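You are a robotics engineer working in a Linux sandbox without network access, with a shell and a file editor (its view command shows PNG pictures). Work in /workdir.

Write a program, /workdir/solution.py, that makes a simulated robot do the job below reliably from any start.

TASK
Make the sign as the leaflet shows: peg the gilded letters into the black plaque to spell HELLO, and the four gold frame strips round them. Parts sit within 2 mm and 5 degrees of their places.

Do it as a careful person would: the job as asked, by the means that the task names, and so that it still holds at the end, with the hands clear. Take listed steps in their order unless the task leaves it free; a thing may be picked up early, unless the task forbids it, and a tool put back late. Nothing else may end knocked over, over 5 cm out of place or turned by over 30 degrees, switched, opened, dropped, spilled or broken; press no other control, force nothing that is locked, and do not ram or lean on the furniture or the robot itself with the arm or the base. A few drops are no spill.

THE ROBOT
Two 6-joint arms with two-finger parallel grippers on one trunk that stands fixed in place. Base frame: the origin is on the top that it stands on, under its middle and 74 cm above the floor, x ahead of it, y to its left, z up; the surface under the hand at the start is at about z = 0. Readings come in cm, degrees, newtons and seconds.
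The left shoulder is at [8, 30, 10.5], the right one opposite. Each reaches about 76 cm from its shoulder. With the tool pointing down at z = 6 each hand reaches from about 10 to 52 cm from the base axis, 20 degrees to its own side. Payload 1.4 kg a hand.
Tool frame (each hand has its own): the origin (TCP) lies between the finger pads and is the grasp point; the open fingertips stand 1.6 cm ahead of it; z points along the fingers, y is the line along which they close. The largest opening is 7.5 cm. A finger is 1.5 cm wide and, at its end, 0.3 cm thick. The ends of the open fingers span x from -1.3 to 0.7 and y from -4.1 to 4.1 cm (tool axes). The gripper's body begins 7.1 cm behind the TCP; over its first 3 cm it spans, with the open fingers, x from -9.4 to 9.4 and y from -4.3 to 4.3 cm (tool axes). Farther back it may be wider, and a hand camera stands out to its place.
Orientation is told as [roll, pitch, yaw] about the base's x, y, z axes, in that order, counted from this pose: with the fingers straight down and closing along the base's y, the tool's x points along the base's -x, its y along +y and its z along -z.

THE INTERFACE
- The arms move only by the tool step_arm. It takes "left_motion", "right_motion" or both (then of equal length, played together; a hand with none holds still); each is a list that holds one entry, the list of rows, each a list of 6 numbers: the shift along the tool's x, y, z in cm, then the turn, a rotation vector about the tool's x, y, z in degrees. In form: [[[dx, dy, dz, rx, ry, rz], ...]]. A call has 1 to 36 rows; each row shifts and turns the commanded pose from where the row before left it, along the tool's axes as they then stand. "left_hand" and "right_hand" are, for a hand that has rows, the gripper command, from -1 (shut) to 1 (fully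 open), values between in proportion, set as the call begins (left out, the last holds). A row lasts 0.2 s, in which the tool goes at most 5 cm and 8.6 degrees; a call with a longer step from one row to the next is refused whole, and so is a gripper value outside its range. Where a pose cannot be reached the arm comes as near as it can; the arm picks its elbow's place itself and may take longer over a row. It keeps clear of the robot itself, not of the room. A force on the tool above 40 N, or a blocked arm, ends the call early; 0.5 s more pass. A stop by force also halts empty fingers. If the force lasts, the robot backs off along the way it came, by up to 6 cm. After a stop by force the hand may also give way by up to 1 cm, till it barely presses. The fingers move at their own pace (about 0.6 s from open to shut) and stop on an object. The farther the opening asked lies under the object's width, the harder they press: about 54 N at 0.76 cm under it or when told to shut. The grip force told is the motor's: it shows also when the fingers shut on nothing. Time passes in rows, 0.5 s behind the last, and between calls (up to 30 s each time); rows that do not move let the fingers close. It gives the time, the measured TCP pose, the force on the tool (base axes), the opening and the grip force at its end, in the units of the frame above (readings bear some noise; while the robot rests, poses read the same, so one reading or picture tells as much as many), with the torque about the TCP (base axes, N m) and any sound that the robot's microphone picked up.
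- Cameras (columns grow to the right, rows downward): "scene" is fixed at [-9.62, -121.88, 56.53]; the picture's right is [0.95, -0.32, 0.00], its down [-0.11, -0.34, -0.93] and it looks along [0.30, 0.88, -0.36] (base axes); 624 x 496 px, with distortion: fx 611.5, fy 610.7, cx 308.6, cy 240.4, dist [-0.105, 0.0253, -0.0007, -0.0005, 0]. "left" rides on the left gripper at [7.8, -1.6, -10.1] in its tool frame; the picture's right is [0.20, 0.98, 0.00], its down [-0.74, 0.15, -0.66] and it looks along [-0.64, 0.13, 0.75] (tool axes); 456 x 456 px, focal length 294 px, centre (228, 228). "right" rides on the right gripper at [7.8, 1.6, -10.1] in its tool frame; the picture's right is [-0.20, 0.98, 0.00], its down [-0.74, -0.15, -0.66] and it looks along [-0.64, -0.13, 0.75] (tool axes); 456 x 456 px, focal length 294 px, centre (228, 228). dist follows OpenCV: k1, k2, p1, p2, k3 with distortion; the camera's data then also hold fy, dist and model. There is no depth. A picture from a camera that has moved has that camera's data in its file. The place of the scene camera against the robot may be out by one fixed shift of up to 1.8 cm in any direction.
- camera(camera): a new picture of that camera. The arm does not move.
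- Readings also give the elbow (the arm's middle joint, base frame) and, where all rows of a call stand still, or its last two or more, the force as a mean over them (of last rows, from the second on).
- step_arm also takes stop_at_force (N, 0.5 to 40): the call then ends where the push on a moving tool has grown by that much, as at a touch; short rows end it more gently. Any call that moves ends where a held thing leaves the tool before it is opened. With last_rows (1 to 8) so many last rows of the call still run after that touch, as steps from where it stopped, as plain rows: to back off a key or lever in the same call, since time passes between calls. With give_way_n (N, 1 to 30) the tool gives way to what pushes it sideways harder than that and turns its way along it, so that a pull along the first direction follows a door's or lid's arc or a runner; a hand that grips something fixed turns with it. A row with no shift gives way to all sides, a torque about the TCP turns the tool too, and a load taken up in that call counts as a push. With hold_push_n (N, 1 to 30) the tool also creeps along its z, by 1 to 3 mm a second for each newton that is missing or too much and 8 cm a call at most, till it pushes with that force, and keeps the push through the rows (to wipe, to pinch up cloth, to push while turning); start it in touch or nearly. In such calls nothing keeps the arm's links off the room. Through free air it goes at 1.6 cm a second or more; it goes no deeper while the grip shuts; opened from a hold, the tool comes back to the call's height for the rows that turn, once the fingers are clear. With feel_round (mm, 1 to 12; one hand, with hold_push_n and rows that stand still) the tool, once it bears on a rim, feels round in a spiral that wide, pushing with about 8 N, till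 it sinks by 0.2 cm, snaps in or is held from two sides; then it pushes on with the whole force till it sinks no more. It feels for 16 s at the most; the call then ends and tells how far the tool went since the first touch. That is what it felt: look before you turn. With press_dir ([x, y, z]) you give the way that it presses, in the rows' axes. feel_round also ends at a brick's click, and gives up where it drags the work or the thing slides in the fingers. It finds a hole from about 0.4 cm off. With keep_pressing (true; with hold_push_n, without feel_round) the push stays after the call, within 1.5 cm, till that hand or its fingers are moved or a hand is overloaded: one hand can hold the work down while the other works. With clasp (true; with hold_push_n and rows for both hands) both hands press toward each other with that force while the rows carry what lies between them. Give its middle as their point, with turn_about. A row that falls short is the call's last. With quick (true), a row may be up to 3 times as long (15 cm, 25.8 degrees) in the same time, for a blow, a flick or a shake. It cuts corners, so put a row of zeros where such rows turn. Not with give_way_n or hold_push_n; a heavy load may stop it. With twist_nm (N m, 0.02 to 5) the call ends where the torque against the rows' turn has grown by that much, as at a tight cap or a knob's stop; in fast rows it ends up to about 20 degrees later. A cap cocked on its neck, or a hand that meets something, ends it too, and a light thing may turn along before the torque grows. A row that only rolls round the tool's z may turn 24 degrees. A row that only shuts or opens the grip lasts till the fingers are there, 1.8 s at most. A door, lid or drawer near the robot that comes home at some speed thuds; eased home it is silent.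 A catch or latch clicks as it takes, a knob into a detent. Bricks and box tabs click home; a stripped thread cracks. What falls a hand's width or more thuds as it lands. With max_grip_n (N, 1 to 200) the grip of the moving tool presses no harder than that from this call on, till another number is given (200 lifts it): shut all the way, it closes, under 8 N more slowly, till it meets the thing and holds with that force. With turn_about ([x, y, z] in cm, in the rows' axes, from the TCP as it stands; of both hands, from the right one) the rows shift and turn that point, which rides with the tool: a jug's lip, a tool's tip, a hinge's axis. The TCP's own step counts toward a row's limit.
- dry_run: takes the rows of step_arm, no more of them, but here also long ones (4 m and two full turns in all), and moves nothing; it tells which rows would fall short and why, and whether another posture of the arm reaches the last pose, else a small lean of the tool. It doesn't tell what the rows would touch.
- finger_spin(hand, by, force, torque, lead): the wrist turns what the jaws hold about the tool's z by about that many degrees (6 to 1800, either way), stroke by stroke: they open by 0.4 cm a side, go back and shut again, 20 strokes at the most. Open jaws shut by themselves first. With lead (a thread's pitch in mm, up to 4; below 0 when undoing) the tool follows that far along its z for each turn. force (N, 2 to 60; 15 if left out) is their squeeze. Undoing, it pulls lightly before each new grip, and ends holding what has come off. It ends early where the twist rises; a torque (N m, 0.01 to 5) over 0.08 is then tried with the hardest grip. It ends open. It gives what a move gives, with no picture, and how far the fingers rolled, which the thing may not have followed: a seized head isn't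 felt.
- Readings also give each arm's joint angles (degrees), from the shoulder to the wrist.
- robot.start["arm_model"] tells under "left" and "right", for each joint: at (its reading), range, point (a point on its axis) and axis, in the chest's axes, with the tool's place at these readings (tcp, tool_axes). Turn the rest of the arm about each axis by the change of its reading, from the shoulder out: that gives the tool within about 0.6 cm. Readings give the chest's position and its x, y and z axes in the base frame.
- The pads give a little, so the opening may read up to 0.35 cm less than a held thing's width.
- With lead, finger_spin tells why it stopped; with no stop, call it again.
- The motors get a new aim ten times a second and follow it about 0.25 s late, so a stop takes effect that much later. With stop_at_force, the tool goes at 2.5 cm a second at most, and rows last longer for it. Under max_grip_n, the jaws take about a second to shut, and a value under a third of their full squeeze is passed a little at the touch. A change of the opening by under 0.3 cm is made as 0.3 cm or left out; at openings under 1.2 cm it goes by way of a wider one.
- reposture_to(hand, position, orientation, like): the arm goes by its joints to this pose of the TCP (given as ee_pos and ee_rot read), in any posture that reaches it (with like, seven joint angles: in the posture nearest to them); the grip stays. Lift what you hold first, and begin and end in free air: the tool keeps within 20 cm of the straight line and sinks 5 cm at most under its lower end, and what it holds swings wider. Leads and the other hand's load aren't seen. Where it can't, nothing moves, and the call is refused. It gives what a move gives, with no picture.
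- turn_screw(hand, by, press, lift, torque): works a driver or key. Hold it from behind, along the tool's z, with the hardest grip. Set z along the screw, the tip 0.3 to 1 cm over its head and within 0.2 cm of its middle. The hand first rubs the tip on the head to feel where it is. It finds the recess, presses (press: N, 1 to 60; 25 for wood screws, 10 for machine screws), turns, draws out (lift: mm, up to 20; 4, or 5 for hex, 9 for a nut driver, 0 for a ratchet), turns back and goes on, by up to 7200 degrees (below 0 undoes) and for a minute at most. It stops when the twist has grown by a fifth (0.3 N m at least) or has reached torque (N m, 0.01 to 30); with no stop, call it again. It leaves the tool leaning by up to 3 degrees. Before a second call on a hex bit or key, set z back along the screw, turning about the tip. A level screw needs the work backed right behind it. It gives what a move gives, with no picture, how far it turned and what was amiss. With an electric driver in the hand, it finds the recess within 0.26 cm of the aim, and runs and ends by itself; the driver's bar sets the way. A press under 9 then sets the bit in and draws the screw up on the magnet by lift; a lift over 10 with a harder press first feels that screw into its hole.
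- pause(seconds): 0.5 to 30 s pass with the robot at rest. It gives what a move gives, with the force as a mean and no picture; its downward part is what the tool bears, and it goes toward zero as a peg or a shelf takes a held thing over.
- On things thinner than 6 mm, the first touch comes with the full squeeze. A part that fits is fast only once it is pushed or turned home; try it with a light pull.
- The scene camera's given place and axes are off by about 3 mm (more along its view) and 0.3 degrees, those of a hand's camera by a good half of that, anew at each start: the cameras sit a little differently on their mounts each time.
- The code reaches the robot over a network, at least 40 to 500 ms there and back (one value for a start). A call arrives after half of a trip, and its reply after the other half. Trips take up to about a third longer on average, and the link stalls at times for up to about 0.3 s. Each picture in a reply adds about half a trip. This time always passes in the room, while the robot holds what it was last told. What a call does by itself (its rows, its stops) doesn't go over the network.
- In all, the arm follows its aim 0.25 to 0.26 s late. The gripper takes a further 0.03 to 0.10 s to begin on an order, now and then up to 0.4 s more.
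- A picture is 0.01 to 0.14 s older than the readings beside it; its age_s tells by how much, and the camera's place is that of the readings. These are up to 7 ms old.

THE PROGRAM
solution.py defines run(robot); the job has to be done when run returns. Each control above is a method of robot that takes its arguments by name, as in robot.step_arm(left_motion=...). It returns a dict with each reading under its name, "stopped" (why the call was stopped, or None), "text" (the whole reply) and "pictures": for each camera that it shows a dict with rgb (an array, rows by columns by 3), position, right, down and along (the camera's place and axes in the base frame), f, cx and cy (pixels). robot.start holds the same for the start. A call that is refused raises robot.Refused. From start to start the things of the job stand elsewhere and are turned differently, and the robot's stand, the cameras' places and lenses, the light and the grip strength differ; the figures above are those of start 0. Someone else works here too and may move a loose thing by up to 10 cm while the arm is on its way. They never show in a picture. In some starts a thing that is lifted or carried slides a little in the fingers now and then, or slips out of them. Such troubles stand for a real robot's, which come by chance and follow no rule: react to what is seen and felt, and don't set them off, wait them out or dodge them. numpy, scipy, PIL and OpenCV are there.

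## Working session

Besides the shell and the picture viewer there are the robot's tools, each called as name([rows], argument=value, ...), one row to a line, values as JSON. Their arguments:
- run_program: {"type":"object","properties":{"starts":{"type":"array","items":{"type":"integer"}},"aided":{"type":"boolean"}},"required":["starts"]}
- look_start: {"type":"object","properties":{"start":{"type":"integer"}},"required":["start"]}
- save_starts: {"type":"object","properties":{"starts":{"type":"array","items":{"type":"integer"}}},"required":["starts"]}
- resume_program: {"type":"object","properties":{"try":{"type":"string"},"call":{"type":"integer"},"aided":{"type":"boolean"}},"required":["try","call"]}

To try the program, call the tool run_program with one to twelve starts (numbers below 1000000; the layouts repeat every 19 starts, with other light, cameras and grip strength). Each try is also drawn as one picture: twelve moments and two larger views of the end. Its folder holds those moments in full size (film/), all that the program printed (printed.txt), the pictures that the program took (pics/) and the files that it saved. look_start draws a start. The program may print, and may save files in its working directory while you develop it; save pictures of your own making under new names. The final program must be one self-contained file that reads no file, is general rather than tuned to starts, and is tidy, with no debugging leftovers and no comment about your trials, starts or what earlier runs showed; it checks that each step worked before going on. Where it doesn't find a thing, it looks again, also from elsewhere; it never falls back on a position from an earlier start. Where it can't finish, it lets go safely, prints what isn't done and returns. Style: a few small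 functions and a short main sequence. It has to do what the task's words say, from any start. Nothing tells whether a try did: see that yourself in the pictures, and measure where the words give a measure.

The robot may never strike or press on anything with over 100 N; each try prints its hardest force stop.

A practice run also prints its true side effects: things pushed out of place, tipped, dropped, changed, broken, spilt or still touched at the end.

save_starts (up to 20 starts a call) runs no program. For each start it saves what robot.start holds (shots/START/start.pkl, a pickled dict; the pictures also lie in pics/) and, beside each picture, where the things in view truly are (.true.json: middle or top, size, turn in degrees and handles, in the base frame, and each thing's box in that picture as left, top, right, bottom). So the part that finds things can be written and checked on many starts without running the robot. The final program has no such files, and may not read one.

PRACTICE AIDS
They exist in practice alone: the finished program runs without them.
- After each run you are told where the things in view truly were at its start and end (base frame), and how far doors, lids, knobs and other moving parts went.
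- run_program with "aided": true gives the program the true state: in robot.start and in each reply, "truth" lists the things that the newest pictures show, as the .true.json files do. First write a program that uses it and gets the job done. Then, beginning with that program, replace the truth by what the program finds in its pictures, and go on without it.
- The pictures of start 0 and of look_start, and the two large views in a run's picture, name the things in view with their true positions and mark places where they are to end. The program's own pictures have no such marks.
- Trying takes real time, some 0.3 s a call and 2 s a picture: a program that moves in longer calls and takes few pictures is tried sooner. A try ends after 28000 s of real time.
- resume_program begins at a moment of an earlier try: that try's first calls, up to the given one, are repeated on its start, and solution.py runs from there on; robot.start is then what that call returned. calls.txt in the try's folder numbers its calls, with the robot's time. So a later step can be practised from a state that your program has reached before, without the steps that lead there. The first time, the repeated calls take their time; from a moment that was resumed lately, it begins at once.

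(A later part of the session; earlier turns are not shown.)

```bash
cd /workdir && cat src/i_*.py src/j_*.py
```

```text
# ---------------------------------------------------------------------------------------- planning

# A way for an arm to hold a part: the tool's pose in the part's frame, the width pinched, and a cost.
Hold = collections.namedtuple("Hold", "arm tool width cost")
PAD = grid([-0.4, 0, 0.4], [0], np.arange(-0.4, 1.5, 0.2))
GRIP_ROOM, RELEASE_ROOM, STANDOFF, LIFT = 1.4, 0.6, 4.5, 3
MEETINGS = pose(orientations(15), grid([22, 32], [-9, 0, 9], [15, 22, 30])[:, None]).reshape(-1, 4, 4)


@functools.cache
def all_holds(arm, shape):
    """Every hold in which both pads bear well on the part and nothing else touches it."""
    holds = []
    for (k, (x, y, axis, width)), way, turn, depth in itertools.product(
            enumerate(shape.pinches), (1, -1), range(0, 360, 15), (0.15, 0.42, 1.0)):
        along = rot(turn * axis) @ (X if axis[2] else -Z)
        tool = pose(np.transpose([np.cross(way * axis, along), way * axis, along]),
                    (x, y, THICK / 2) + (depth - 1.5) * along)
        bearing = min((shape.distance(apply(tool, PAD + side * (width / 2 - 0.1) * Y)) < 0).sum() for side in (1, -1))
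        skin = apply(inv(tool), shape.skin)
        if bearing >= 11 and body_distance(skin, arm.side).min() > 1 and finger_distance(skin, width + 0.3).min() > 0.1:
            holds.append(Hold(arm, tool, width, 30 / min(bearing, 20) + (k >= shape.firm) + 0.1 * k))
    return holds


def reach_cost(cell, hold, T, part, room):
    """The cost of having the hand at a part with this pose, among the things on the table; it may be infinite."""
    arm, tool = hold.arm, T @ hold.tool
    lean = angle(tool[:3, 2], -Z)
    if lean > 60:
        return np.inf
    q = solve_joints(arm.side, np.array([tool, tool @ shift(-STANDOFF * Z), over(tool, LIFT)])) - arm.errors[6:12]
    margin = joint_margin(q).min()
    spare = cell.finger_room(arm, tool, hold.width + room, part) if margin > 3 else 0
    if spare < 0.1 or cell.air_gap(arm, q, alone=True, headroom=-3).min() < 1:
        return np.inf
    return (lean / 25) ** 2 + 15 / margin + 0.15 / spare


def seat_cost(cell, hold, part, seat):
    """The cost of pegging the part in with this hold, and the better of the ways round that it fits its seat."""
    tool, pegs = hold.tool, part.shape.pegs
    askew = norm((tool[:3, 3] + tool[:3, 2] - pegs.mean(0))[:2])
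    if angle(tool[:3, 2], -Z) > 40 or abs(tool[2, 1]) > 0.3 or askew > 2.2:
        return np.inf, seat
    return min(((askew + reach_cost(cell, hold, cell.plaque @ seat @ twin, part, RELEASE_ROOM), seat @ twin)
                for twin in part.shape.twins), key=lambda option: option[0])


def priced(holds, price):
    """The holds that have a finite price, with it added to their cost, the cheapest first."""
    holds = [hold._replace(cost=hold.cost + price(hold)) for hold in holds]
    return sorted((hold for hold in holds if np.isfinite(hold.cost)), key=lambda hold: hold.cost)


def hands_gap(first, second):
    """The clearance between two hands on one part, with their fingers shut or open."""
    if angle(first.tool[:3, 2], second.tool[:3, 2]) < 55:
        return 0
    gaps = []
    for a, b in ((first, second), (second, first)):
        points = np.vstack([hand_points(b.arm.side, b.width + room) for room in (0, GRIP_ROOM)])
        points = apply(inv(a.tool) @ b.tool, points)
        gaps += [body_distance(points, a.arm.side).min() / 4]
        gaps += [finger_distance(points, a.width + room).min() for room in (0, GRIP_ROOM)]
    return min(gaps)


@functools.cache
def meeting_tools(arm):
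    """The tool poses in which the arm can offer a part, and its joint margins there."""
    margins = joint_margin(solve_joints(arm.side, MEETINGS) - arm.errors[6:12])
    return MEETINGS[margins > 8], margins[margins > 8]


def meeting(cell, part, giving, taking):
    """The cost and the part's pose for passing it from one hold to another; the cost may be infinite."""
    tools, margins = meeting_tools(giving.arm)
    poses = tools @ inv(giving.tool)
    for hold, back in ((taking, 0), (taking, STANDOFF), (giving, STANDOFF)):
        q = solve_joints(hold.arm.side, poses @ hold.tool @ shift(-back * Z)) - hold.arm.errors[6:12]
        margins = np.minimum(margins, joint_margin(q))
        poses, margins = poses[margins > 8], margins[margins > 8]
    costs = 30 / margins + poses[:, 2, 3] / 10
    for k in np.argsort(costs)[:12]:
        pair = copy.copy(cell)
        pair.arms = [copy.copy(arm) for arm in cell.arms]
        for arm, hold in zip(pair.arms, (giving, taking)[::giving.arm.side]):
            arm.load = None
            arm.joints = arm.joints_for(poses[k] @ hold.tool @ shift(-STANDOFF * Z))
        skin = apply(poses[k], part.shape.skin)
        if (min(cell.tall_distance(skin).min(), skin[:, 2].min() - HEADROOM) > 2
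                and all(pair.air_gap(arm, arm.joints[None])[0] > 2 for arm in pair.arms)):
            return costs[k], poses[k]
    return np.inf, None


def handovers(cell, part, holds, wanted):
    """Ways to pass the part from one of the holds to a wanted one, as (cost, giving, taking, the part's pose)."""
    pairs = sorted(((a, b) for a in holds for b in wanted if a.arm is not b.arm), key=lambda p: p[0].cost + p[1].cost)
    roomy = ((a, b, gap) for a, b in pairs[:4000] if (gap := hands_gap(a, b)) > 0.4)
    for giving, taking, gap in itertools.islice(roomy, 40):
        cost, T = meeting(cell, part, giving, taking)
        if T is not None:
            yield giving.cost + taking.cost + cost + 1 / gap, giving, taking, T


def plan(cell, part, seat, holds):
    """The best start from one of these holds: (cost, hold, the hold to pass the part to or None, where to meet)."""
    def onward(hold):
        return next((goal.cost + 5 for goal in wanted if goal.arm is not hold.arm and hands_gap(hold, goal) > 0.5), np.inf)

    ways = [(hold.cost, hold, None, None) for hold in priced(holds, lambda h: seat_cost(cell, h, part, seat)[0])]
    if holds and not ways:
        every = [hold for arm in cell.arms for hold in all_holds(arm, part.shape)]
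        wanted = priced(every, lambda hold: seat_cost(cell, hold, part, seat)[0])
        ways = list(handovers(cell, part, holds, wanted)) or list(handovers(cell, part, holds, priced(every, onward)))
    return min(ways, key=lambda way: way[0], default=(np.inf, None, None, None))


def plan_pick(cell, part, seat):
    every = [hold for arm in cell.arms for hold in all_holds(arm, part.shape)]
    return plan(cell, part, seat, priced(every, lambda hold: reach_cost(cell, hold, part.pose, part, GRIP_ROOM)))


# ---------------------------------------------------------------------------------------- handling


def overhead(arm, tool):
    """The joints for the tool raised till the hand and its load clear the parts, leaning where it has to."""
    points = hand_points(arm.side, OPEN, 3)
    if arm.load:
        points = np.vstack([points, apply(arm.load.in_hand, arm.load.shape.corners)])
    q = np.clip(arm.joints_for(over(tool, np.arange(0, 20, 0.5)[:, None])), LIMITS[:, 0] + 2, LIMITS[:, 1] - 2)
    return q[np.argmax(apply(arm.tool(q), points)[..., 2].min(1) > HEADROOM)]


def go_to(cell, arm, tool):
    """Brings the tool over the parts and down to a pose near them."""
    park(cell, cell.other(arm))
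    travel(cell, arm, overhead(arm, tool))
    arm.sweep([arm.joints_for(tool)])


def withdraw(arm, way):
    """Moves the tool straight that way, then up clear of the parts."""
    clear = shift(way) @ arm.tool()
    arm.glide(clear, 1.2)
    arm.sweep([overhead(arm, clear)])


def let_go(arm, width):
    arm.load = None
    arm.open_to(width)
    withdraw(arm, -STANDOFF * arm.tool()[:3, 2])


def sight_part(cell, arm, part, T):
    """The pose of a part that is expected near T, by a picture from where the hand is."""
    view, giver = cell.view_of(arm.look(), part), cell.other(arm)
    if giver.load:
        view = view.without(apply(giver.tool(), finger_hulls(giver.width)[-2:]), 2)
    if giver.load or part.shape.colour != "gold":
        fit = fit_pose(part.shape, T, [view], slack=(0.15, 0.15, 0.1, 1, 1, 1.5))
    else:
        fit = fit_pose(part.shape, T, [view], slack=(0.15, 0.15, 0.02, 0.2, 0.2, 1.5))
    log('sight', untwist(shift(-T[:3, 3]) @ fit.pose @ pose(T[:3, :3].T)), fit.clarity.round(2), round(fit.showing, 2)); snap('sight', view, part.shape, fit.pose)  # DEV
    if not sure(fit):
        raise Setback(f"the {part.name} is not where it was")
    return fit.pose


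def grasp(cell, hold, part):
    """Closes in on the part by sight and grips it."""
    arm, T = hold.arm, part.pose
    arm.open_to(hold.width + GRIP_ROOM)
    try:
        for back in (STANDOFF, 2.3):
            arm.glide(T @ hold.tool @ shift(-back * Z))
            T = sight_part(cell, arm, part, T)
        if arm.glide(T @ hold.tool, 0.7, stop_at_force=18):
            raise Setback("the fingers met something")
        arm.settle(T @ hold.tool, tolerance=0.15)
        arm.open_to(0)
        log('gripped', hold.width, arm.width, arm.squeeze, untwist(inv(T @ hold.tool) @ arm.tool()), arm.force)  # DEV
        if abs(arm.width + 0.1 - hold.width) > 0.4:
            raise Setback(f"the fingers missed the {part.name}")
    except Setback:
        let_go(arm, hold.width + GRIP_ROOM)
        raise
    arm.load, part.in_hand, part.width = part, inv(hold.tool), arm.width


def check_hold(cell, arm, views=None):
    """Measures how the part sits in the fingers, where it may have slid."""
    part, frame = arm.load, arm.tool() @ shift(Z)
    if arm.width < part.width - 0.6:
        arm.load = None
        raise Setback(f"the {part.name} slipped out of the fingers")
    views = views or [cell.view_of(arm.look(), part)]
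    edge_on = part.shape.colour == "gold" and len(views) == 1
    slack = (0.1, 0.05, 0.02, 0.1, 0.3, 1) if edge_on else (0.3, 0.05, 0.15, 0.3, 2, 1)
    starts = part.pose @ shift(np.outer([0, -0.9, 0.9] if len(views) > 1 else [0], X))
    fits = [fit_pose(part.shape, T, views, (4, 3) + FINE, frame, slack, 0.2) for T in starts]
    if not sure(fits[0], 0.1 * (not edge_on)):
        moves = RANDOM.normal(0, 1, (2000, 6)) * (0.2 if edge_on else 0.7, 0, 0.3, 0, 70 / part.shape.length, 0)
        poses = frame @ twist(moves) @ inv(frame) @ part.pose
        scores = rough_scores(part.shape, poses, views, [view.votes(part.shape.colour) for view in views])
        fits += [fit_pose(part.shape, T, views, WIDE, frame, slack, 0.2) for T in poses[np.argsort(-scores)[:6]]]
    fit = max(fits, key=lambda fit: fit.clarity + fit.showing + 0.02 * (fit is fits[0]))
    log('  in hand', untwist(inv(frame) @ fit.pose @ inv(part.pose) @ frame), fit.clarity.round(2), round(fit.showing, 2)); [snap(f'hand{k}', v, part.shape, fit.pose) for k, v in enumerate(views)]  # DEV
    if not sure(fit):
        put_down(cell, arm)
        raise Setback(f"it is not clear how the {part.name} sits in the fingers")
    part.pose, part.in_hand = fit.pose, inv(arm.tool()) @ fit.pose


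def pick(cell, hold, part):
    arm = hold.arm
    go_to(cell, arm, part.pose @ hold.tool @ shift(-STANDOFF * Z))
    grasp(cell, hold, part)
    part.seat = None
    withdraw(arm, LIFT * Z)
    check_hold(cell, arm)


def hand_over(cell, giving, taking, T):
    giver, taker, part = giving.arm, taking.arm, giving.arm.load
    park(cell, taker)
    travel(cell, giver, giver.joints_for(T @ giving.tool))
    check_hold(cell, giver)
    if hands_gap(giving._replace(tool=inv(part.in_hand)), taking) < 0.25:
        return
    travel(cell, taker, taker.joints_for(part.pose @ taking.tool @ shift(-STANDOFF * Z)))
    grasp(cell, taking, part)
    let_go(giver, giving.width + GRIP_ROOM)
    park(cell, giver)
    check_hold(cell, taker)


def put_down(cell, arm):
    """Lays what the hand holds on a free spot of the table."""
    part = arm.load
    tools = pose(rot(np.arange(0, 360, 30)[:, None] * Z) @ FINGERS_DOWN,
                 grid(span(14, 50, 4), arm.side * span(0, 48, 4), [0])[:, None]).reshape(-1, 4, 4)
    load = np.vstack([apply(part.in_hand, part.shape.skin), finger_points(OPEN)])
    tools[:, 2, 3] = load[:, 2].max() + 1.5
    q = solve_joints(arm.side, tools)
    for tool in tools[np.argsort(np.abs(q - arm.joints).max(1) + 1000 * (joint_margin(q) < 12))]:
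        points = apply(tool, load)
        if (cell.ground_distance(points * (1, 1, 0) + Z).min() > 0.99 and cell.tall_distance(points).min() > 4
                and all(other.distance(points).min() > 2.5 for other in cell.parts if other is not part)
                and cell.air_gap(arm, arm.joints_for(tool[None]), alone=True, headroom=-3)[0] > 2):
            go_to(cell, arm, tool)
            arm.glide(over(tool, -1.6), 0.3, stop_at_force=8)
            return let_go(arm, part.width + GRIP_ROOM)
    raise Setback("there is no free spot on the table")


# ----------------------------------------------------------------------------------------- pegging

HOVER = PEG_LENGTH + 0.3


def anchor(cell, view, part, guess):
    """The plaque's pose as this view has it, by its edges, its holes and the other parts in it."""
    shape = sign_shape([other for other in cell.parts if other is not part])
    view, guess = view.without(part.hulls(), 4), level(guess)
    frame = shift(view.on_level(view.centre - (0, 100), PLAQUE_TOP))
    slack = (0.2, 0.2, 0.04, 0.15, 0.15, 0.5)
    fit = fit_pose(shape, guess, [view], FINE, frame, slack)
    if fit.clarity < 0.45:
        starts = guess @ shift(grid([-0.3, 0, 0.3], [-0.3, 0, 0.3], [0]))
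        fit = max((fit_pose(shape, T, [view], FINE, frame, slack) for T in starts), key=lambda fit: fit.evidence[0])
    log('  sign', untwist(inv(frame) @ fit.pose @ inv(cell.plaque) @ frame), fit.clarity.round(2), fit.evidence.round()); snap('sign', view, shape, fit.pose, at(part.pose, 0 * Z))  # DEV
    if fit.clarity < 0.3:
        raise Setback("the plaque is not where it was")
    return fit.pose


def anchored(cell, view, part, plaque):
    """The view of a part, with its camera placed so that the plaque has that pose."""
    view.camera = plaque @ inv(anchor(cell, view, part, cell.plaque)) @ view.camera
    return cell.view_of(view, part)


def peg_misses(part, seat):
    """How far each peg of a part is from where that pose has it, along the pose's axes."""
    return apply(inv(seat) @ part.pose, part.shape.pegs) - part.shape.pegs


def sight_work(cell, arm, plaque, helper):
    """Measures the held part over the plaque, from the side too if the other arm helps; returns the plaque's pose."""
    part, view = arm.load, arm.look()
    plaque = anchor(cell, view, part, plaque)
    views = [cell.view_of(view, part)]
    if helper:
        views.append(anchored(cell, helper.look().without(arm.hulls()), part, plaque))
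    check_hold(cell, arm, views)
    return plaque


def line_up(cell, arm, seat, plaque, helper):
    """Steers the part by sight to just over its holes; returns the plaque's pose as the arm has it."""
    part, aim = arm.load, plaque
    outward = 0.35 * (part.name == "short strip") * (plaque @ seat)[:3, 1]
    for tolerance in (0.08, 0.1, 0.12, 0.15):
        arm.ease_down(aim @ over(seat, HOVER) @ inv(part.in_hand), outward)
        plaque = sight_work(cell, arm, aim, helper)
        aim, misses = between(aim, plaque, 2)[0], peg_misses(part, plaque @ over(seat, HOVER))
        log('line up', misses.ravel(), arm.force)  # DEV
        if norm(misses * (1, 1, 0.3), axis=1).max() < tolerance:
            break
    return plaque


def sink(cell, arm, seat, plaque, helper):
    """Lowers the pegs into their holes, feeling round where they miss; returns whether they are in."""
    part = arm.load
    arm.glide(over(arm.tool(), -0.2 - peg_misses(part, plaque @ seat)[:, 2].mean()), 0.3, stop_at_force=10)
    for attempt in range(4):
        if helper:
            plaque = sight_work(cell, arm, plaque, helper)
        log('  at', peg_misses(part, plaque @ seat).ravel(), arm.force)  # DEV
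        if peg_misses(part, plaque @ seat)[:, 2].max() < 0.35:
            return True
        if attempt < 3:
            arm.play([arm.command], hold_push_n=8, feel_round=4, press_dir=(-arm.tool()[2, :3]).tolist())
    return False


def peg_in(cell, arm, seat):
    """Pegs the held part into its seat, pushes it home and lets go. The other arm watches a strip from the side."""
    part, helper = arm.load, None
    go_to(cell, arm, cell.plaque @ over(seat, LIFT) @ inv(part.in_hand))
    if part.shape.colour == "gold":
        helper, rows = cell.other(arm), apply(cell.plaque @ over(seat, 1), sections(part.shape))
        look_at(cell, max(rows, key=lambda row: row[0, 1] * helper.side), [], [helper])
    plaque = sight_work(cell, arm, cell.plaque, helper)
    for _ in range(3):
        plaque = line_up(cell, arm, seat, plaque, helper)
        if sink(cell, arm, seat, plaque, helper):
            park(cell, cell.other(arm))
            arm.glide(over(arm.tool(), -0.8), 0.2, stop_at_force=15)
            log('  pushed', peg_misses(part, plaque @ seat).ravel(), arm.force)  # DEV
            arm.play([arm.joints])
            part.pose = cell.plaque @ seat
            return let_go(arm, part.width + 0.1 + RELEASE_ROOM)
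    park(cell, cell.other(arm))
    withdraw(arm, LIFT * Z)
    raise Setback(f"the pegs of the {part.name} do not find their holes")


def measure_seated(cell, arm, part, seat):
    """Measures a part that should be in its seat, from over it and from the side; returns how far its pegs are off."""
    seat = cell.plaque @ seat
    views = [anchored(cell, arm.look(), part, cell.plaque)]
    for row in apply(seat, sections(part.shape)):
        views.append(anchored(cell, look_at(cell, row, views, [arm, cell.other(arm)]), part, cell.plaque))
    starts = seat @ shift(np.outer([0, PEG_LENGTH], Z))
    fit = max((fit_pose(part.shape, T, views, (3,) + FINE, seat, (0.1, 0.1, 0.3, 0.3, 2, 1), 0.1) for T in starts),
              key=lambda fit: fit.clarity)
    part.pose = fit.pose
    log('seated', part.name, peg_misses(part, seat).ravel(), fit.clarity.round(2), round(fit.showing, 2)); [snap(f'seated{k}', v, part.shape, fit.pose) for k, v in enumerate(views)]  # DEV
    if not sure(fit):
        raise Setback(f"the {part.name} is not in its place")
    return peg_misses(part, seat)
```

```bash
cd /workdir && cat src/k_*.py dev/build.sh dev/hook.py dev/lib.py dev/sn.py dev/ed.py dev/lay.py; cat dev/fake.py | head -80
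```

```text
# --------------------------------------------------------------------------------------------- job


def loose(cell, name):
    return [part for part in cell.parts if part.name == name and part.seat is None]


def open_seats(cell):
    taken = [part.seat[:3, 3] for part in cell.parts if part.seat is not None]
    return [(name, seat) for name, seat in SEATS if all(norm(seat[:3, 3] - place) > 1 for place in taken)]


def holder(cell):
    return next((arm for arm in cell.arms if arm.load), None)


def fetch(cell, name, seat):
    """Picks up the loose part of that name that is best to use."""
    ways = [(plan_pick(cell, part, seat), part) for part in loose(cell, name)]
    (cost, hold, _, _), part = min(ways, key=lambda way: way[0][0], default=((np.inf, None, None, None), None))
    cell.in_work = part
    if hold is None:
        raise Setback(f"no {name} is in sight and in reach")
    log('chosen', name, hold.arm.name, round(cost, 1), untwist(hold.tool), hold.width, 'part', untwist(part.pose))  # DEV
    pick(cell, hold, part)


def install(cell, name, seat):
    """Takes a part of that name to the seat, from hand to hand if need be, pegs it in and checks it."""
    if holder(cell) is None:
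        fetch(cell, name, seat)
    for _ in range(5):
        arm, part = holder(cell), cell.in_work
        _, hold, taking, T = plan(cell, part, seat, [Hold(arm, inv(part.in_hand), part.width + 0.1, 0)])
        if hold is None:
            break
        if taking is None:
            seat = seat_cost(cell, hold, part, seat)[1]
            checkpoint(cell, 'peg')  # DEV
            peg_in(cell, arm, seat)
            misses = measure_seated(cell, arm, part, seat)
            if norm(misses[:, :2], axis=1).max() > 0.2 or misses[:, 2].max() > 0.2:
                raise Setback(f"the {name} is not home")
            part.seat, part.pose = seat, cell.plaque @ seat
            return
        log('handover', taking.arm.name, untwist(taking.tool), taking.width, untwist(T), hands_gap(hold, taking))  # DEV
        checkpoint(cell, 'hand')  # DEV
        hand_over(cell, hold, taking, T)
    put_down(cell, holder(cell))
    raise Setback(f"there is no way to the seat with this hold on the {name}")


def recover(cell, name):
    """After a setback: gets the hands clear and, unless one still holds the part, looks for it."""
    for arm in cell.arms:
        if arm.load and arm.width < arm.load.width - 0.6:
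            arm.load = None
        if cell.air_gap(arm, arm.joints[None], alone=True)[0] < 1:
            withdraw(arm, LIFT * Z)
    if holder(cell) is None:
        known = len(loose(cell, name))
        if cell.in_work:
            survey(cell, cell.in_work.pose[:2, 3], 14)
        if len(loose(cell, name)) < known or not cell.in_work:
            survey(cell)


def run(robot):
    cell = resumed(robot)  # DEV
    if cell is None:  # DEV
        cell = Cell(robot)  # DEV
        calibrate(cell)  # DEV
        checkpoint(cell, 'calibrated')  # DEV
    if not cell.parts:  # DEV
        survey(cell)  # DEV
    setbacks = 0
    while open_seats(cell):
        name, seat = open_seats(cell)[0]
        checkpoint(cell, name)  # DEV
        try:
            install(cell, name, seat)
        except Setback as setback:
            log('SETBACK', setback); print(_T[1], name, setback)  # DEV
            setbacks += 1
            if setbacks > 2:
                return
            recover(cell, name)
    for arm in cell.arms:
        park(cell, arm)
#!/bin/bash
# [R="dir call"] dev/build.sh [experiment.py] : src/* + experiment + recorder -> solution.py  (R = resume from a checkpoint)
cd /workdir; cat src/*.py "$@" dev/hook.py > solution.py
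if [ -n "$R" ]; then set -- $R; echo "RESUME = ('$1', $2)" >> solution.py; fi
python -m py_compile solution.py && wc -l solution.py


# ---- development only
import pickle, time, traceback, os, glob
np.set_printoptions(precision=2, suppress=True, linewidth=190)
_LOG = open('log.txt', 'w')
_T = [0.0, 0]
RESUME = None
def log(*a): print(f'[{_T[1]} {_T[0]:.0f}]', *a, file=_LOG, flush=True)
def snap(tag, view, shape, T, centre=None):
    os.makedirs('snap', exist_ok=True)
    half = 80 if shape.length < 8 else 150
    c = np.clip(view.project(at(T, shape.middle) if centre is None else centre).round().astype(int), half, 455 - half); k = 200 / half
    im = np.clip((view.rgb / 255.) ** .7 * 280, 0, 255).astype(np.uint8)[c[1] - half:c[1] + half, c[0] - half:c[0] + half]
    im = cv2.resize(im, (400, 400), interpolation=cv2.INTER_CUBIC)
    for p in visible_edges(shape, T, view)[1]:
        cv2.circle(im, tuple((((p - c + half + .5) * k - .5) * 4).round().astype(int)), 3, (0, 255, 0), -1, cv2.LINE_AA, 2)
    cv2.putText(im, f'{_T[1]} {tag}', (4, 16), 0, .55, (255, 255, 0), 1, cv2.LINE_AA)
    cv2.imwrite(f'snap/{_T[1]:04d}_{tag}.jpg', im[..., ::-1])
def checkpoint(cell, tag):
    log('== checkpoint', tag)
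    arms = [{k: v for k, v in a.__dict__.items() if k not in ('robot', 'load')} | {'load': cell.parts.index(a.load) if a.load else None} for a in cell.arms]
    parts = [{k: v for k, v in p.__dict__.items() if k != 'shape'} for p in cell.parts]
    rest = {k: v for k, v in cell.__dict__.items() if k not in ('arms', 'parts', 'in_work')}
    pickle.dump((arms, parts, rest), open(f'cp_{_T[1]}.pkl', 'wb'))
def restore(robot, file):
    arms, parts, rest = pickle.load(open(file, 'rb'))
    cell = Cell.__new__(Cell); cell.__dict__.update(rest); cell.parts, cell.arms = [], []
    for p in parts:
        cell.parts.append(Part(p['name'], p['pose'])); cell.parts[-1].__dict__.update(p)
    for a in arms:
        arm = Arm.__new__(Arm); arm.__dict__.update(a); arm.robot = robot; arm.load = None if a['load'] is None else cell.parts[a['load']]; cell.arms.append(arm)
    cell.in_work = next((a.load for a in cell.arms if a.load), None)
    return cell
def resumed(robot):
    if RESUME and robot.start["t"] > 1:
        _T[1] = RESUME[1]
        return restore(robot, f'/workdir/runs/{RESUME[0]}/cp_{RESUME[1]}.pkl')
class Recorder:
    def __init__(s, robot):
        s.robot, s.start, s.Refused = robot, robot.start, robot.Refused
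        s.file = open('rec.pkl', 'wb'); s.put('start', {}, robot.start); s.last = robot.start
    def put(s, name, kw, reply):
        reply = dict(reply)
        reply['pictures'] = {c: dict(p, rgb=cv2.imencode('.png', p['rgb'])[1]) for c, p in (reply.get('pictures') or {}).items()}
        pickle.dump((name, kw, reply), s.file); s.file.flush()
    def __getattr__(s, name):
        def call(**kw):
            try: reply = getattr(s.robot, name)(**kw)
            except s.Refused as e:
                s.put(name, kw, {'refused': str(e)}); log('REFUSED', name, e); raise
            s.put(name, kw, reply); _T[0] = reply.get('t', _T[0]); _T[1] += 1; s.last = reply
            if reply.get('stopped'): log('  stopped:', reply['stopped'])
            if 'feel_round' in kw: log('  felt:', [l for l in reply['text'].split('\n') if 'first touch' in l or 'feel' in l][:2])
            return reply
        return call
_run = run
def run(robot):
    t = time.process_time()
    try: _run(Recorder(robot))
    except Exception:
        log(traceback.format_exc()); print(traceback.format_exc()[-700:])
    log('cpu', round(time.process_time() - t))
import glob,pickle,sys,time
sys.path.insert(0,'/workdir/dev')
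exec(compile(''.join(open(f).read() for f in sorted(glob.glob('/workdir/src/*.py'))),'sol','exec'))
from mont import mont
np.set_printoptions(precision=2,suppress=True,linewidth=170)
def overlay(view,items,scale=3,half=55,centre=None):
    sh,T=items[0]; c=view.project(at(T,sh.middle) if centre is None else centre).round().astype(int); c=np.clip(c,half,455-half)
    im=cv2.resize(np.clip((view.rgb/255.)**.75*280,0,255).astype(np.uint8)[c[1]-half:c[1]+half,c[0]-half:c[0]+half],None,fx=scale,fy=scale,interpolation=cv2.INTER_CUBIC)
    for sh,T in items:
        for p in visible_edges(sh,T,view)[1]:
            cv2.circle(im,tuple((((p-c+half+.5)*scale-.5)*4).round().astype(int)),3,(0,255,0),-1,cv2.LINE_AA,2)
    return im

def log(*a): print(*a)
def records(d):
    f=open(d+'/rec.pkl','rb'); out=[]
    while True:
        try: out.append(pickle.load(f))
        except EOFError: return out
def decoded(r):
    return dict(r,pictures={c:dict(p,rgb=cv2.imdecode(p['rgb'],1)) for c,p in r['pictures'].items()})
class Diverged(BaseException): pass
class Replay:
    class Refused(Exception): pass
    def __init__(s,d,stop=10**9): s.R=records(d); s.start=decoded(s.R[0][2]); s.k=0; s.stop=stop; s.last=s.start
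    def __getattr__(s,name):
        def call(**kw):
            s.k+=1
            if s.k>=min(len(s.R),s.stop) or s.R[s.k][0]!=name: raise Diverged(s.k)
            r=s.R[s.k][2]
            if 'refused' in r: raise s.Refused(r['refused'])
            s.last=decoded(r); return s.last
        return call
def unplain(x):
    if isinstance(x,tuple) and x[0]=='view':
        v=View.__new__(View); v.__dict__.update(x[1]); return v
    return [unplain(y) for y in x] if isinstance(x,list) else x
def kept(f): return unplain(pickle.load(open(f,'rb')))
def dataset(d):
    R=records(d)
    def mk(x):
        if isinstance(x,tuple) and x[0]=='view':
            x=x[1]; v=View(decoded(R[x['call']][2])['pictures'][x['arm']],x['camera'],x['tool'],x['width'],x['white']); v.arm=x['arm']; return v
        return [mk(y) for y in x] if isinstance(x,list) else x
    S,out,truth=mk(pickle.load(open(d+'/views.pkl','rb')))
    return S,out,truth,pickle.load(open(d+'/cal.pkl','rb'))[2]
def bright(v): return np.clip((v.rgb/255.)**.75*280,0,255).astype(np.uint8)
def true_frame(truth,P):
    t=[t for t in truth if 'plaque' in t['name']][0]
    return P@inv(pose(rot(t['yaw']*Z),(*t['centre'][:2],2.4)))
def snap(*a): pass
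def checkpoint(*a): pass
_h=open('/workdir/dev/hook.py').read(); exec(_h[_h.index('def restore'):_h.index('def resumed')])
def rundir(s): return glob.glob(f"/workdir/runs/{s.replace('_','_start')}"+('' if '_' in s else '*'))[0]
def cell_at(d,call): return restore(None,f'{rundir(d)}/cp_{call}.pkl')
def views_of(d,cell,calls,first=0):
    out={}; calls=set(calls); cell=copy.deepcopy(cell); k=first
    for a in cell.arms: a.load=None
    for name,kw,r in records(rundir(d))[1:]:
        if 'refused' in r: continue
        k+=1
        if name=='camera':
            if k in calls:
                a=cell.arms[kw['camera']=='right']; t=a.tool(); out[k]=View(decoded(r)['pictures'][a.name],t@a.camera(),t,a.width,a.white); out[k].arm=a.name
        else: cell.arms['right_motion' in kw].read(r)
    return out
import sys,glob,cv2
sys.path.insert(0,'/workdir/dev')
from mont import mont
d=glob.glob(f'/workdir/runs/{sys.argv[1]}*')[0] if '_' not in sys.argv[1] else glob.glob(f"/workdir/runs/{sys.argv[1].replace('_','_start')}")[0]
fs=[f for a in sys.argv[2:] for f in sorted(glob.glob(f"{d}/snap/{int(a.rstrip('abcdefghijklmnopqrstuvwxyz')):04d}_{a.lstrip('0123456789')}*"))]
mont([cv2.imread(f)[...,::-1] for f in fs],'/workdir/v/a.png',4 if len(fs)>6 else 3 if len(fs)!=4 else 2)
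def sub(f, a, b):
    import glob
    f=glob.glob(f'/workdir/src/{f}_*.py')[0] if len(f)==1 else f
    s=open(f).read(); assert s.count(a)==1,(f,a,s.count(a)); open(f,'w').write(s.replace(a,b))
def cut(f, a, b, new):
    import glob
    f=glob.glob(f'/workdir/src/{f}_*.py')[0]
    s=open(f).read(); i=s.index(a); j=s.index(b,i+1) if b else len(s); open(f,'w').write(s[:i]+new+s[j:])
import json,glob
for s in range(19):
    seen={}
    for f in glob.glob(f'shots/{s}/pics/*.true.json'):
        for t in json.load(open(f))['things']:
            seen[(t['name'],tuple(t['centre']))]=t
    o=[]
    for (n,c),t in sorted(seen.items()):
        k={'gilded letter':'l','long frame strip':'LS','short frame strip':'ss','black sign plaque':'P'}.get(n)
        if k: o.append(f"{k}({c[0]:.0f},{c[1]:.0f},{c[2]:.1f} y{t['yaw']:.0f} t{t['tilt']})")
    print(s,' '.join(o))
# kinematic stand-in: replays nothing, only checks that code paths run
exec(open('/workdir/dev/lib.py').read())
d=pickle.load(open('shots/9/start.pkl','rb'))
class R: start=d
cell=Cell(R); arm=cell.arms[0]
t=time.time(); o,s=viewpoints(arm,grid([-6,6],[-16,16],[2.4])+[28,0,0],34); print(len(o),time.time()-t)
t=time.time(); g=cell.air_gap(arm,o); print((g>2).sum(),time.time()-t,len(hand_points(1,7.5,3)),len(hand_points(1,7.5,1)))
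for arm in cell.arms:
    goal = arm.joints_for(pose(rot(60 * arm.side * Z) @ rot(-25 * Y) @ FINGERS_DOWN, (17, 49 * arm.side, 22))); print(goal,cell.air_gap(arm,np.array([goal,arm.joints])),route(cell,arm,goal))
L=pickle.load(open('runs/007_start9/log.pkl','rb')); import kin
for l in L[12:60:4]:
    v=View(l['pic'],kin.tool_of(l['r'],l['cam'])@kin.CAM[l['cam']],kin.tool_of(l['r'],l['cam']),7.5,white_point(d["pictures"]["left"]["rgb"])); t=time.time(); T=sight_plaque(v); print(len(dark_spots(v)),None if T is None else untwist(T),round(time.time()-t,2))
for P in ((30,10),(25,-10),(30,-15)):
  for arm in cell.arms:
    print(P,arm.name,[ (cell.air_gap(arm,viewpoints(arm,apply(pose(rot(-90*Z),(*P,2.4)),HOLES[HOLES[:,0]*k>-4]),dd)[0],True)>2).sum() if len(viewpoints(arm,apply(pose(rot(-90*Z),(*P,2.4)),HOLES[HOLES[:,0]*k>-4]),dd)[0])>3 else 0 for k in (-1,0,1) for dd in (22,26,30)])
```

```bash
cd /workdir && python dev/lay.py && grep -n "" runs/016_start0/log.txt | tail -75 | cut -c1-200
```

```text
0 P(30,-5,1.8 y-90 t0) l(18,28,1.1 y-165 t180) l(26,-37,2.2 y0 t0) l(38,16,2.4 y-23 t4) l(47,34,0.8 y21 t90) LS(41,-5,2.4 y-90 t0) LS(45,-8,2.4 y-83 t0) ss(37,-29,2.3 y-147 t4) ss(41,-45,1.1 y166 t180)
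1 P(30,5,1.8 y-90 t0) l(25,40,1.7 y169 t16) l(25,28,2.2 y-175 t0) l(35,44,1.8 y68 t90) l(42,-31,1.6 y20 t26) l(45,44,1.1 y-1 t17) LS(41,5,2.4 y-90 t0) LS(46,5,2.4 y90 t0) ss(35,-21,2.3 y4 t2) ss(36,-14,2.3 y-174 t2)
2 P(30,-5,1.8 y-90 t0) l(19,19,1.1 y-177 t17) l(20,4,1.1 y171 t0) l(25,-36,2.2 y-160 t0) l(47,33,1.1 y-89 t17) l(54,24,1.1 y11 t180) LS(41,-5,2.4 y-90 t0) LS(46,-5,2.4 y90 t0) ss(39,-39,2.2 y155 t0) ss(40,-29,1.7 y-92 t90)
3 P(30,-5,1.8 y-90 t0) l(20,24,1.1 y165 t15) l(28,35,1.1 y101 t17) l(29,-38,2.2 y124 t0) l(36,36,1.1 y-151 t0) l(52,20,1.1 y-80 t17) LS(41,-5,2.4 y-90 t0) LS(46,-5,2.4 y90 t0) ss(37,-44,1.3 y136 t97) ss(38,-24,1.7 y161 t90)
4 P(30,5,1.8 y-90 t0) l(23,40,1.7 y38 t15) l(25,29,2.3 y79 t3) l(28,-28,2.2 y122 t0) l(38,46,1.8 y-67 t90) l(48,38,1.7 y-128 t14) LS(41,5,2.4 y-90 t0) LS(46,5,2.4 y90 t0) ss(33,-20,2.4 y37 t0) ss(38,-27,2.2 y-160 t0)
5 P(30,5,1.8 y-90 t0) l(25,26,2.2 y-174 t0) l(28,43,1.6 y141 t26) l(45,44,1.1 y116 t17) l(47,35,2.2 y-156 t17) LS(41,5,2.4 y-90 t0) LS(46,5,2.4 y90 t0) ss(36,-28,1.7 y-88 t90) ss(46,-27,2.2 y-155 t0)
6 P(30,-15,1.8 y-90 t0) l(19,9,1.1 y-55 t18) l(28,24,1.8 y17 t90) l(35,-44,2.2 y17 t17) l(44,23,1.8 y85 t90) l(48,10,1.7 y49 t14) LS(40,-17,2.4 y95 t0) LS(46,-15,2.4 y90 t0) ss(18,-38,1.1 y-130 t180) ss(49,-40,1.7 y11 t14)
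7 P(30,-5,1.8 y-90 t0) l(19,9,1.1 y-156 t17) l(26,35,1.1 y19 t0) l(37,34,1.1 y72 t17) l(42,-38,2.2 y94 t0) l(51,30,1.8 y16 t90) LS(41,-5,2.4 y-90 t0) LS(46,-5,2.4 y90 t0) ss(24,-36,1.7 y156 t90) ss(46,-28,2.3 y-177 t4)
8 P(30,-5,1.8 y-90 t0) l(23,18,1.7 y-108 t14) l(26,-34,2.2 y-165 t17) l(30,35,1.1 y94 t17) l(38,34,1.1 y-74 t17) l(47,22,2.2 y-34 t17) LS(41,-5,2.4 y-90 t0) LS(46,-5,2.4 y90 t0) ss(37,-48,0.6 y165 t90) ss(43,-23,2.2 y178 t0)
9 P(30,0,1.8 y-90 t0) l(26,-31,2.2 y41 t0) l(29,44,1.8 y-61 t90) l(42,40,1.1 y-171 t0) l(47,33,1.7 y-126 t12) LS(41,0,2.4 y-90 t0) LS(46,0,2.4 y90 t0) ss(20,-22,1.1 y-103 t0) ss(36,-33,2.2 y-63 t0)
10 P(30,5,1.8 y-90 t0) l(22,28,1.6 y-76 t29) l(22,-16,1.7 y-132 t18) l(34,44,1.1 y34 t16) l(37,25,2.2 y45 t17) l(52,35,1.1 y13 t17) LS(41,5,2.4 y-90 t0) LS(46,5,2.4 y90 t0) ss(32,-26,1.7 y-160 t90) ss(46,-30,1.7 y-91 t16)
11 P(25,0,1.8 y-90 t0) l(32,38,1.6 y-11 t28) l(41,-34,2.2 y164 t0) l(44,26,1.7 y-88 t14) l(45,35,1.8 y-175 t90) LS(36,0,2.4 y-90 t0) LS(44,-4,1.7 y87 t3) ss(19,-23,1.7 y120 t90) ss(29,-32,1.7 y3 t90)
12 P(30,0,1.8 y-90 t0) l(18,13,1.8 y-13 t90) l(23,25,1.7 y-120 t16) l(26,43,1.8 y-51 t90) l(31,24,2.4 y-90 t0) l(32,-32,2.2 y-158 t0) LS(41,0,2.4 y-90 t0) LS(46,0,2.4 y90 t0) ss(40,-30,1.7 y101 t90) ss(48,-36,1.7 y-109 t90)
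13 P(30,10,1.8 y-90 t0) l(20,42,1.1 y-164 t0) l(28,48,1.5 y-44 t37) l(38,-24,2.2 y-170 t0) l(40,52,1.8 y-58 t90) l(52,40,1.1 y9 t17) LS(41,10,2.4 y-90 t0) LS(51,9,1.1 y87 t180) ss(28,-23,2.2 y-51 t0) ss(45,-17,2.4 y119 t0)
14 P(30,5,1.8 y-90 t0) l(20,2,1.1 y165 t18) l(20,-18,1.1 y3 t17) l(27,43,1.6 y162 t26) l(40,45,1.1 y98 t17) l(46,28,2.3 y-81 t3) LS(41,5,2.4 y-90 t0) LS(47,2,2.1 y79 t3) ss(37,-26,2.2 y-95 t0) ss(48,-25,1.6 y-56 t29)
15 P(30,5,1.8 y-90 t0) l(20,12,1.1 y-10 t0) l(22,34,1.5 y175 t37) l(31,44,1.8 y90 t90) l(37,44,1.7 y9 t49) LS(41,5,2.4 y-90 t0) LS(46,5,2.4 y90 t0) ss(29,-26,2.2 y-21 t0) ss(49,-26,1.7 y-152 t96)
16 P(25,0,1.8 y-90 t0) l(15,2,1.1 y40 t18) l(15,18,1.1 y68 t17) l(26,40,1.1 y14 t17) l(39,33,2.3 y-171 t19) l(45,-27,1.5 y-173 t37) LS(37,-3,2.4 y92 t0) LS(40,0,2.4 y90 t0) ss(26,-33,2.2 y13 t0) ss(29,-18,2.2 y0 t0)
17 P(30,5,1.8 y-90 t0) l(20,16,1.1 y50 t17) l(25,43,1.1 y-103 t0) l(33,24,2.2 y-118 t6) l(41,-33,1.1 y-132 t17) l(46,32,2.3 y73 t18) LS(41,5,2.4 y-90 t0) LS(46,5,2.4 y90 t0) ss(31,-26,2.2 y-76 t0) ss(40,-19,2.4 y19 t0)
18 P(25,-10,1.8 y-90 t0) l(13,26,1.1 y-178 t180) l(14,15,1.1 y110 t17) l(38,-46,1.7 y154 t18) l(40,25,1.9 y-24 t21) l(46,16,1.6 y33 t26) LS(37,-10,2.4 y-94 t0) LS(40,-10,2.4 y90 t0) ss(28,-44,2.2 y169 t0) ss(44,-34,1.7 y9 t14)
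132:[338 656] seated O [-0.07 -0.    0.04 -0.05  0.01 -0.04] 0.58 1.0
133:[338 656] == checkpoint long strip
134:[338 656] chosen long strip right 6.5 [  0.     0.     1.78 180.    -0.     0.  ] 1.2 part [45.43 -6.42  1.96 -0.64 -0.96 98.12]
135:[344 673] sight [-0.01 -0.04 -0.01  0.01  0.08 -0.03] 0.71 0.83
136:[346 675] sight [-0.02 -0.04 -0.01 -0.01  0.07  0.03] 0.72 0.83
137:[348 678] gripped 1.2 1.1 54.0 [-0.06 -0.02  0.1  -0.08  0.02 -0.19] [3.8 1.8 5.8]
138:[351 681]   in hand [ 0.   -0.06 -0.   -0.02  0.06  0.22] 0.55 0.85
139:[351 681] == checkpoint peg
140:[356 693]   sign [-0.01 -0.16 -0.06  0.05  0.19 -0.08] 0.67 [216.  39.]
141:[357 693]   sign [-0.06 -0.05  0.   -0.04  0.04 -0.16] 0.5 [57. 42.]
142:[357 693]   in hand [ 0.07  0.03 -0.11 -0.07 -0.38 -0.37] 0.65 0.79
143:[359 696]   sign [-0.03 -0.04 -0.11 -0.07  0.07  0.02] 0.68 [204.  33.]
144:[360 696]   sign [-0.03 -0.04  0.02 -0.09  0.01 -0.04] 0.46 [39. 37.]
145:[360 696]   in hand [ 0.04 -0.    0.02 -0.07 -0.02  0.01] 0.71 0.9
146:[360 696] line up [ 0.15  0.13  0.18  0.14 -0.    0.14] [-0.6 -1.1  0.3]
147:[362 700]   sign [-0.01 -0.04 -0.12 -0.04  0.05  0.11] 0.68 [207.  32.]
148:[363 700]   sign [-0.01 -0.05  0.03 -0.08  0.01 -0.07] 0.45 [37. 36.]
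149:[363 700]   in hand [ 0.02 -0.01 -0.01 -0.05  0.22  0.13] 0.71 0.89
150:[363 700] line up [ 0.06  0.15  0.1   0.06 -0.03  0.12] [ 0.6 -0.2  1.9]
151:[365 702]   sign [-0.05 -0.   -0.09 -0.01  0.09  0.15] 0.68 [201.  31.]
152:[366 702]   sign [ 0.01 -0.06  0.03 -0.09  0.01 -0.12] 0.45 [37. 33.]
153:[366 702]   in hand [-0.01 -0.    0.01 -0.07 -0.01  0.02] 0.72 0.9
154:[366 702] line up [ 0.12  0.07 -0.14  0.12 -0.01 -0.06] [ 0.9 -0.9  0.4]
155:[368 705]   sign [-0.03 -0.02 -0.07 -0.01  0.07  0.1 ] 0.68 [201.  31.]
156:[369 705]   sign [ 0.02 -0.06  0.03 -0.09 -0.   -0.06] 0.44 [35. 34.]
157:[369 705]   in hand [-0.   -0.    0.02 -0.07 -0.08 -0.  ] 0.72 0.9
158:[369 705] line up [ 0.02  0.03 -0.14  0.02 -0.02 -0.13] [3.4 2.1 2.2]
159:[371 708]   sign [-0.03 -0.02 -0.09 -0.06  0.05  0.13] 0.65 [171.  25.]
160:[372 708]   sign [ 0.02 -0.06  0.03 -0.09  0.01 -0.09] 0.45 [36. 26.]
161:[372 708]   in hand [-0.01 -0.   -0.01 -0.07 -0.05 -0.02] 0.7 0.91
162:[372 708]   at [ 0.04  0.05 -0.01  0.04 -0.01 -0.04] [-0.3  1.1  2.8]
163:[374 715]   pushed [ 0.17  0.16 -0.24  0.17  0.03 -0.17] [ 0.9  1.6 17.1]
164:[379 720]   sign [-0.02 -0.1  -0.07  0.1   0.12 -0.01] 0.69 [230.  37.]
165:[381 723]   sign [ 0.02 -0.07 -0.03  0.17  0.03  0.19] 0.79 [125.  11.]
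166:[383 725]   sign [ 0.04 -0.18  0.04 -0.15  0.14 -0.05] 0.71 [163.  23.]
167:[383 725] seated long strip [ 0.05  0.06  0.03  0.05  0.18 -0.18] 0.73 0.92
168:[383 725] == checkpoint long strip
169:[383 725] chosen long strip right 4.9 [ -0.35   0.     2.     0.   165.     0.  ] 1.2 part [40.82 -4.13  1.99 -1.17 -0.95 91.39]
170:[388 732] sight [ 0.04  0.09  0.01  0.1   0.02 -0.15] 0.61 0.83
171:[390 734] sight [-0.16  0.07  0.01  0.08  0.05  0.3 ] 0.69 0.84
172:[392 737] gripped 1.2 1.12 54.1 [ 0.02 -0.06  0.01  0.27  0.03  0.15] [-5.4 -4.5  0.1]
173:[395 740]   in hand [-0.02 -0.01 -0.    0.    0.05  0.05] 0.49 0.86
174:[395 740] == checkpoint peg
175:[400 748]   sign [ 0.01 -0.1  -0.01 -0.05 -0.16 -0.18] 0.65 [225.   3.]
176:[401 748]   sign [-0.03 -0.1  -0.02 -0.   -0.05 -0.18] 0.51 [192.  15.]
177:[401 748]   in hand [-0.09 -0.02  0.04 -0.06 -0.32 -0.09] 0.7 0.79
178:[403 751]   sign [ 0.05 -0.08 -0.04 -0.06 -0.26 -0.21] 0.64 [182.   4.]
179:[404 751]   sign [-0.   -0.11 -0.01  0.03 -0.08 -0.17] 0.51 [208. -17.]
180:[404 751]   in hand [ 0.01 -0.    0.01  0.01  0.01 -0.01] 0.74 0.8
181:[404 751] line up [-0.02  0.01  0.03 -0.02  0.07  0.01] [ 1.2 -0.2  2.2]
182:[406 754]   sign [ 0.02 -0.06 -0.04 -0.08 -0.22 -0.11] 0.64 [156.   5.]
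183:[407 754]   sign [ 0.02 -0.13 -0.01  0.04 -0.1  -0.1 ] 0.5 [191. -23.]
184:[407 754]   in hand [ 0.03 -0.01  0.05 -0.02 -0.23 -0.  ] 0.76 0.85
185:[407 754]   at [ 0.09 -0.07 -0.19  0.09 -0.02 -0.02] [ 0.3 -0.1  5.3]
186:[409 761]   stopped: stopped in row 6 (right hand): the force on the tool changed by as much as was asked; the commanded pose now lies on the row's line, as far along as the tool got
187:[409 761]   pushed [ 0.12 -0.07 -0.24  0.12  0.01  0.04] [-1.7 -1.5  2.6]
188:[414 766]   sign [ 0.06 -0.04 -0.01  0.03 -0.15 -0.32] 0.67 [246.   9.]
189:[416 768]   sign [-0.   -0.06  0.02  0.01 -0.08  0.12] 0.73 [467. -23.]
190:[418 771]   sign [-0.   -0.04 -0.02  0.04 -0.04  0.13] 0.72 [369. -23.]
191:[418 771] seated long strip [ 0.05 -0.08 -0.06  0.05 -0.01  0.01] 0.86 0.89
192:[418 771] == checkpoint short strip
193:[418 771] chosen short strip right 6.2 [ -0.35   0.     2.     0.   165.     0.  ] 1.2 part [ 37.68 -28.57   1.98  -0.15  -3.68  34.49]
194:[423 780] sight [ 0.07  0.02 -0.   -0.12 -0.05 -0.02] 0.57 0.8
195:[425 782] sight [-0.06  0.05 -0.01 -0.08 -0.01  0.13] 0.61 0.79
196:[427 786] gripped 1.2 1.1 54.2 [ 0.02 -0.01  0.12  0.32  0.05  0.39] [-2.1  0.2  4.4]
197:[430 789]   in hand [-0.01 -0.04 -0.    0.02 -0.06  0.36] 0.57 0.74
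198:[430 789] == checkpoint peg
199:[432 794] SETBACK there is no place to look from
200:[434 798] == checkpoint short strip
201:[434 798] == checkpoint peg
202:[436 800] SETBACK there is no place to look from
203:[438 803] == checkpoint short strip
204:[438 803] == checkpoint peg
205:[440 806] SETBACK there is no place to look from
206:[440 806] cpu 58
```

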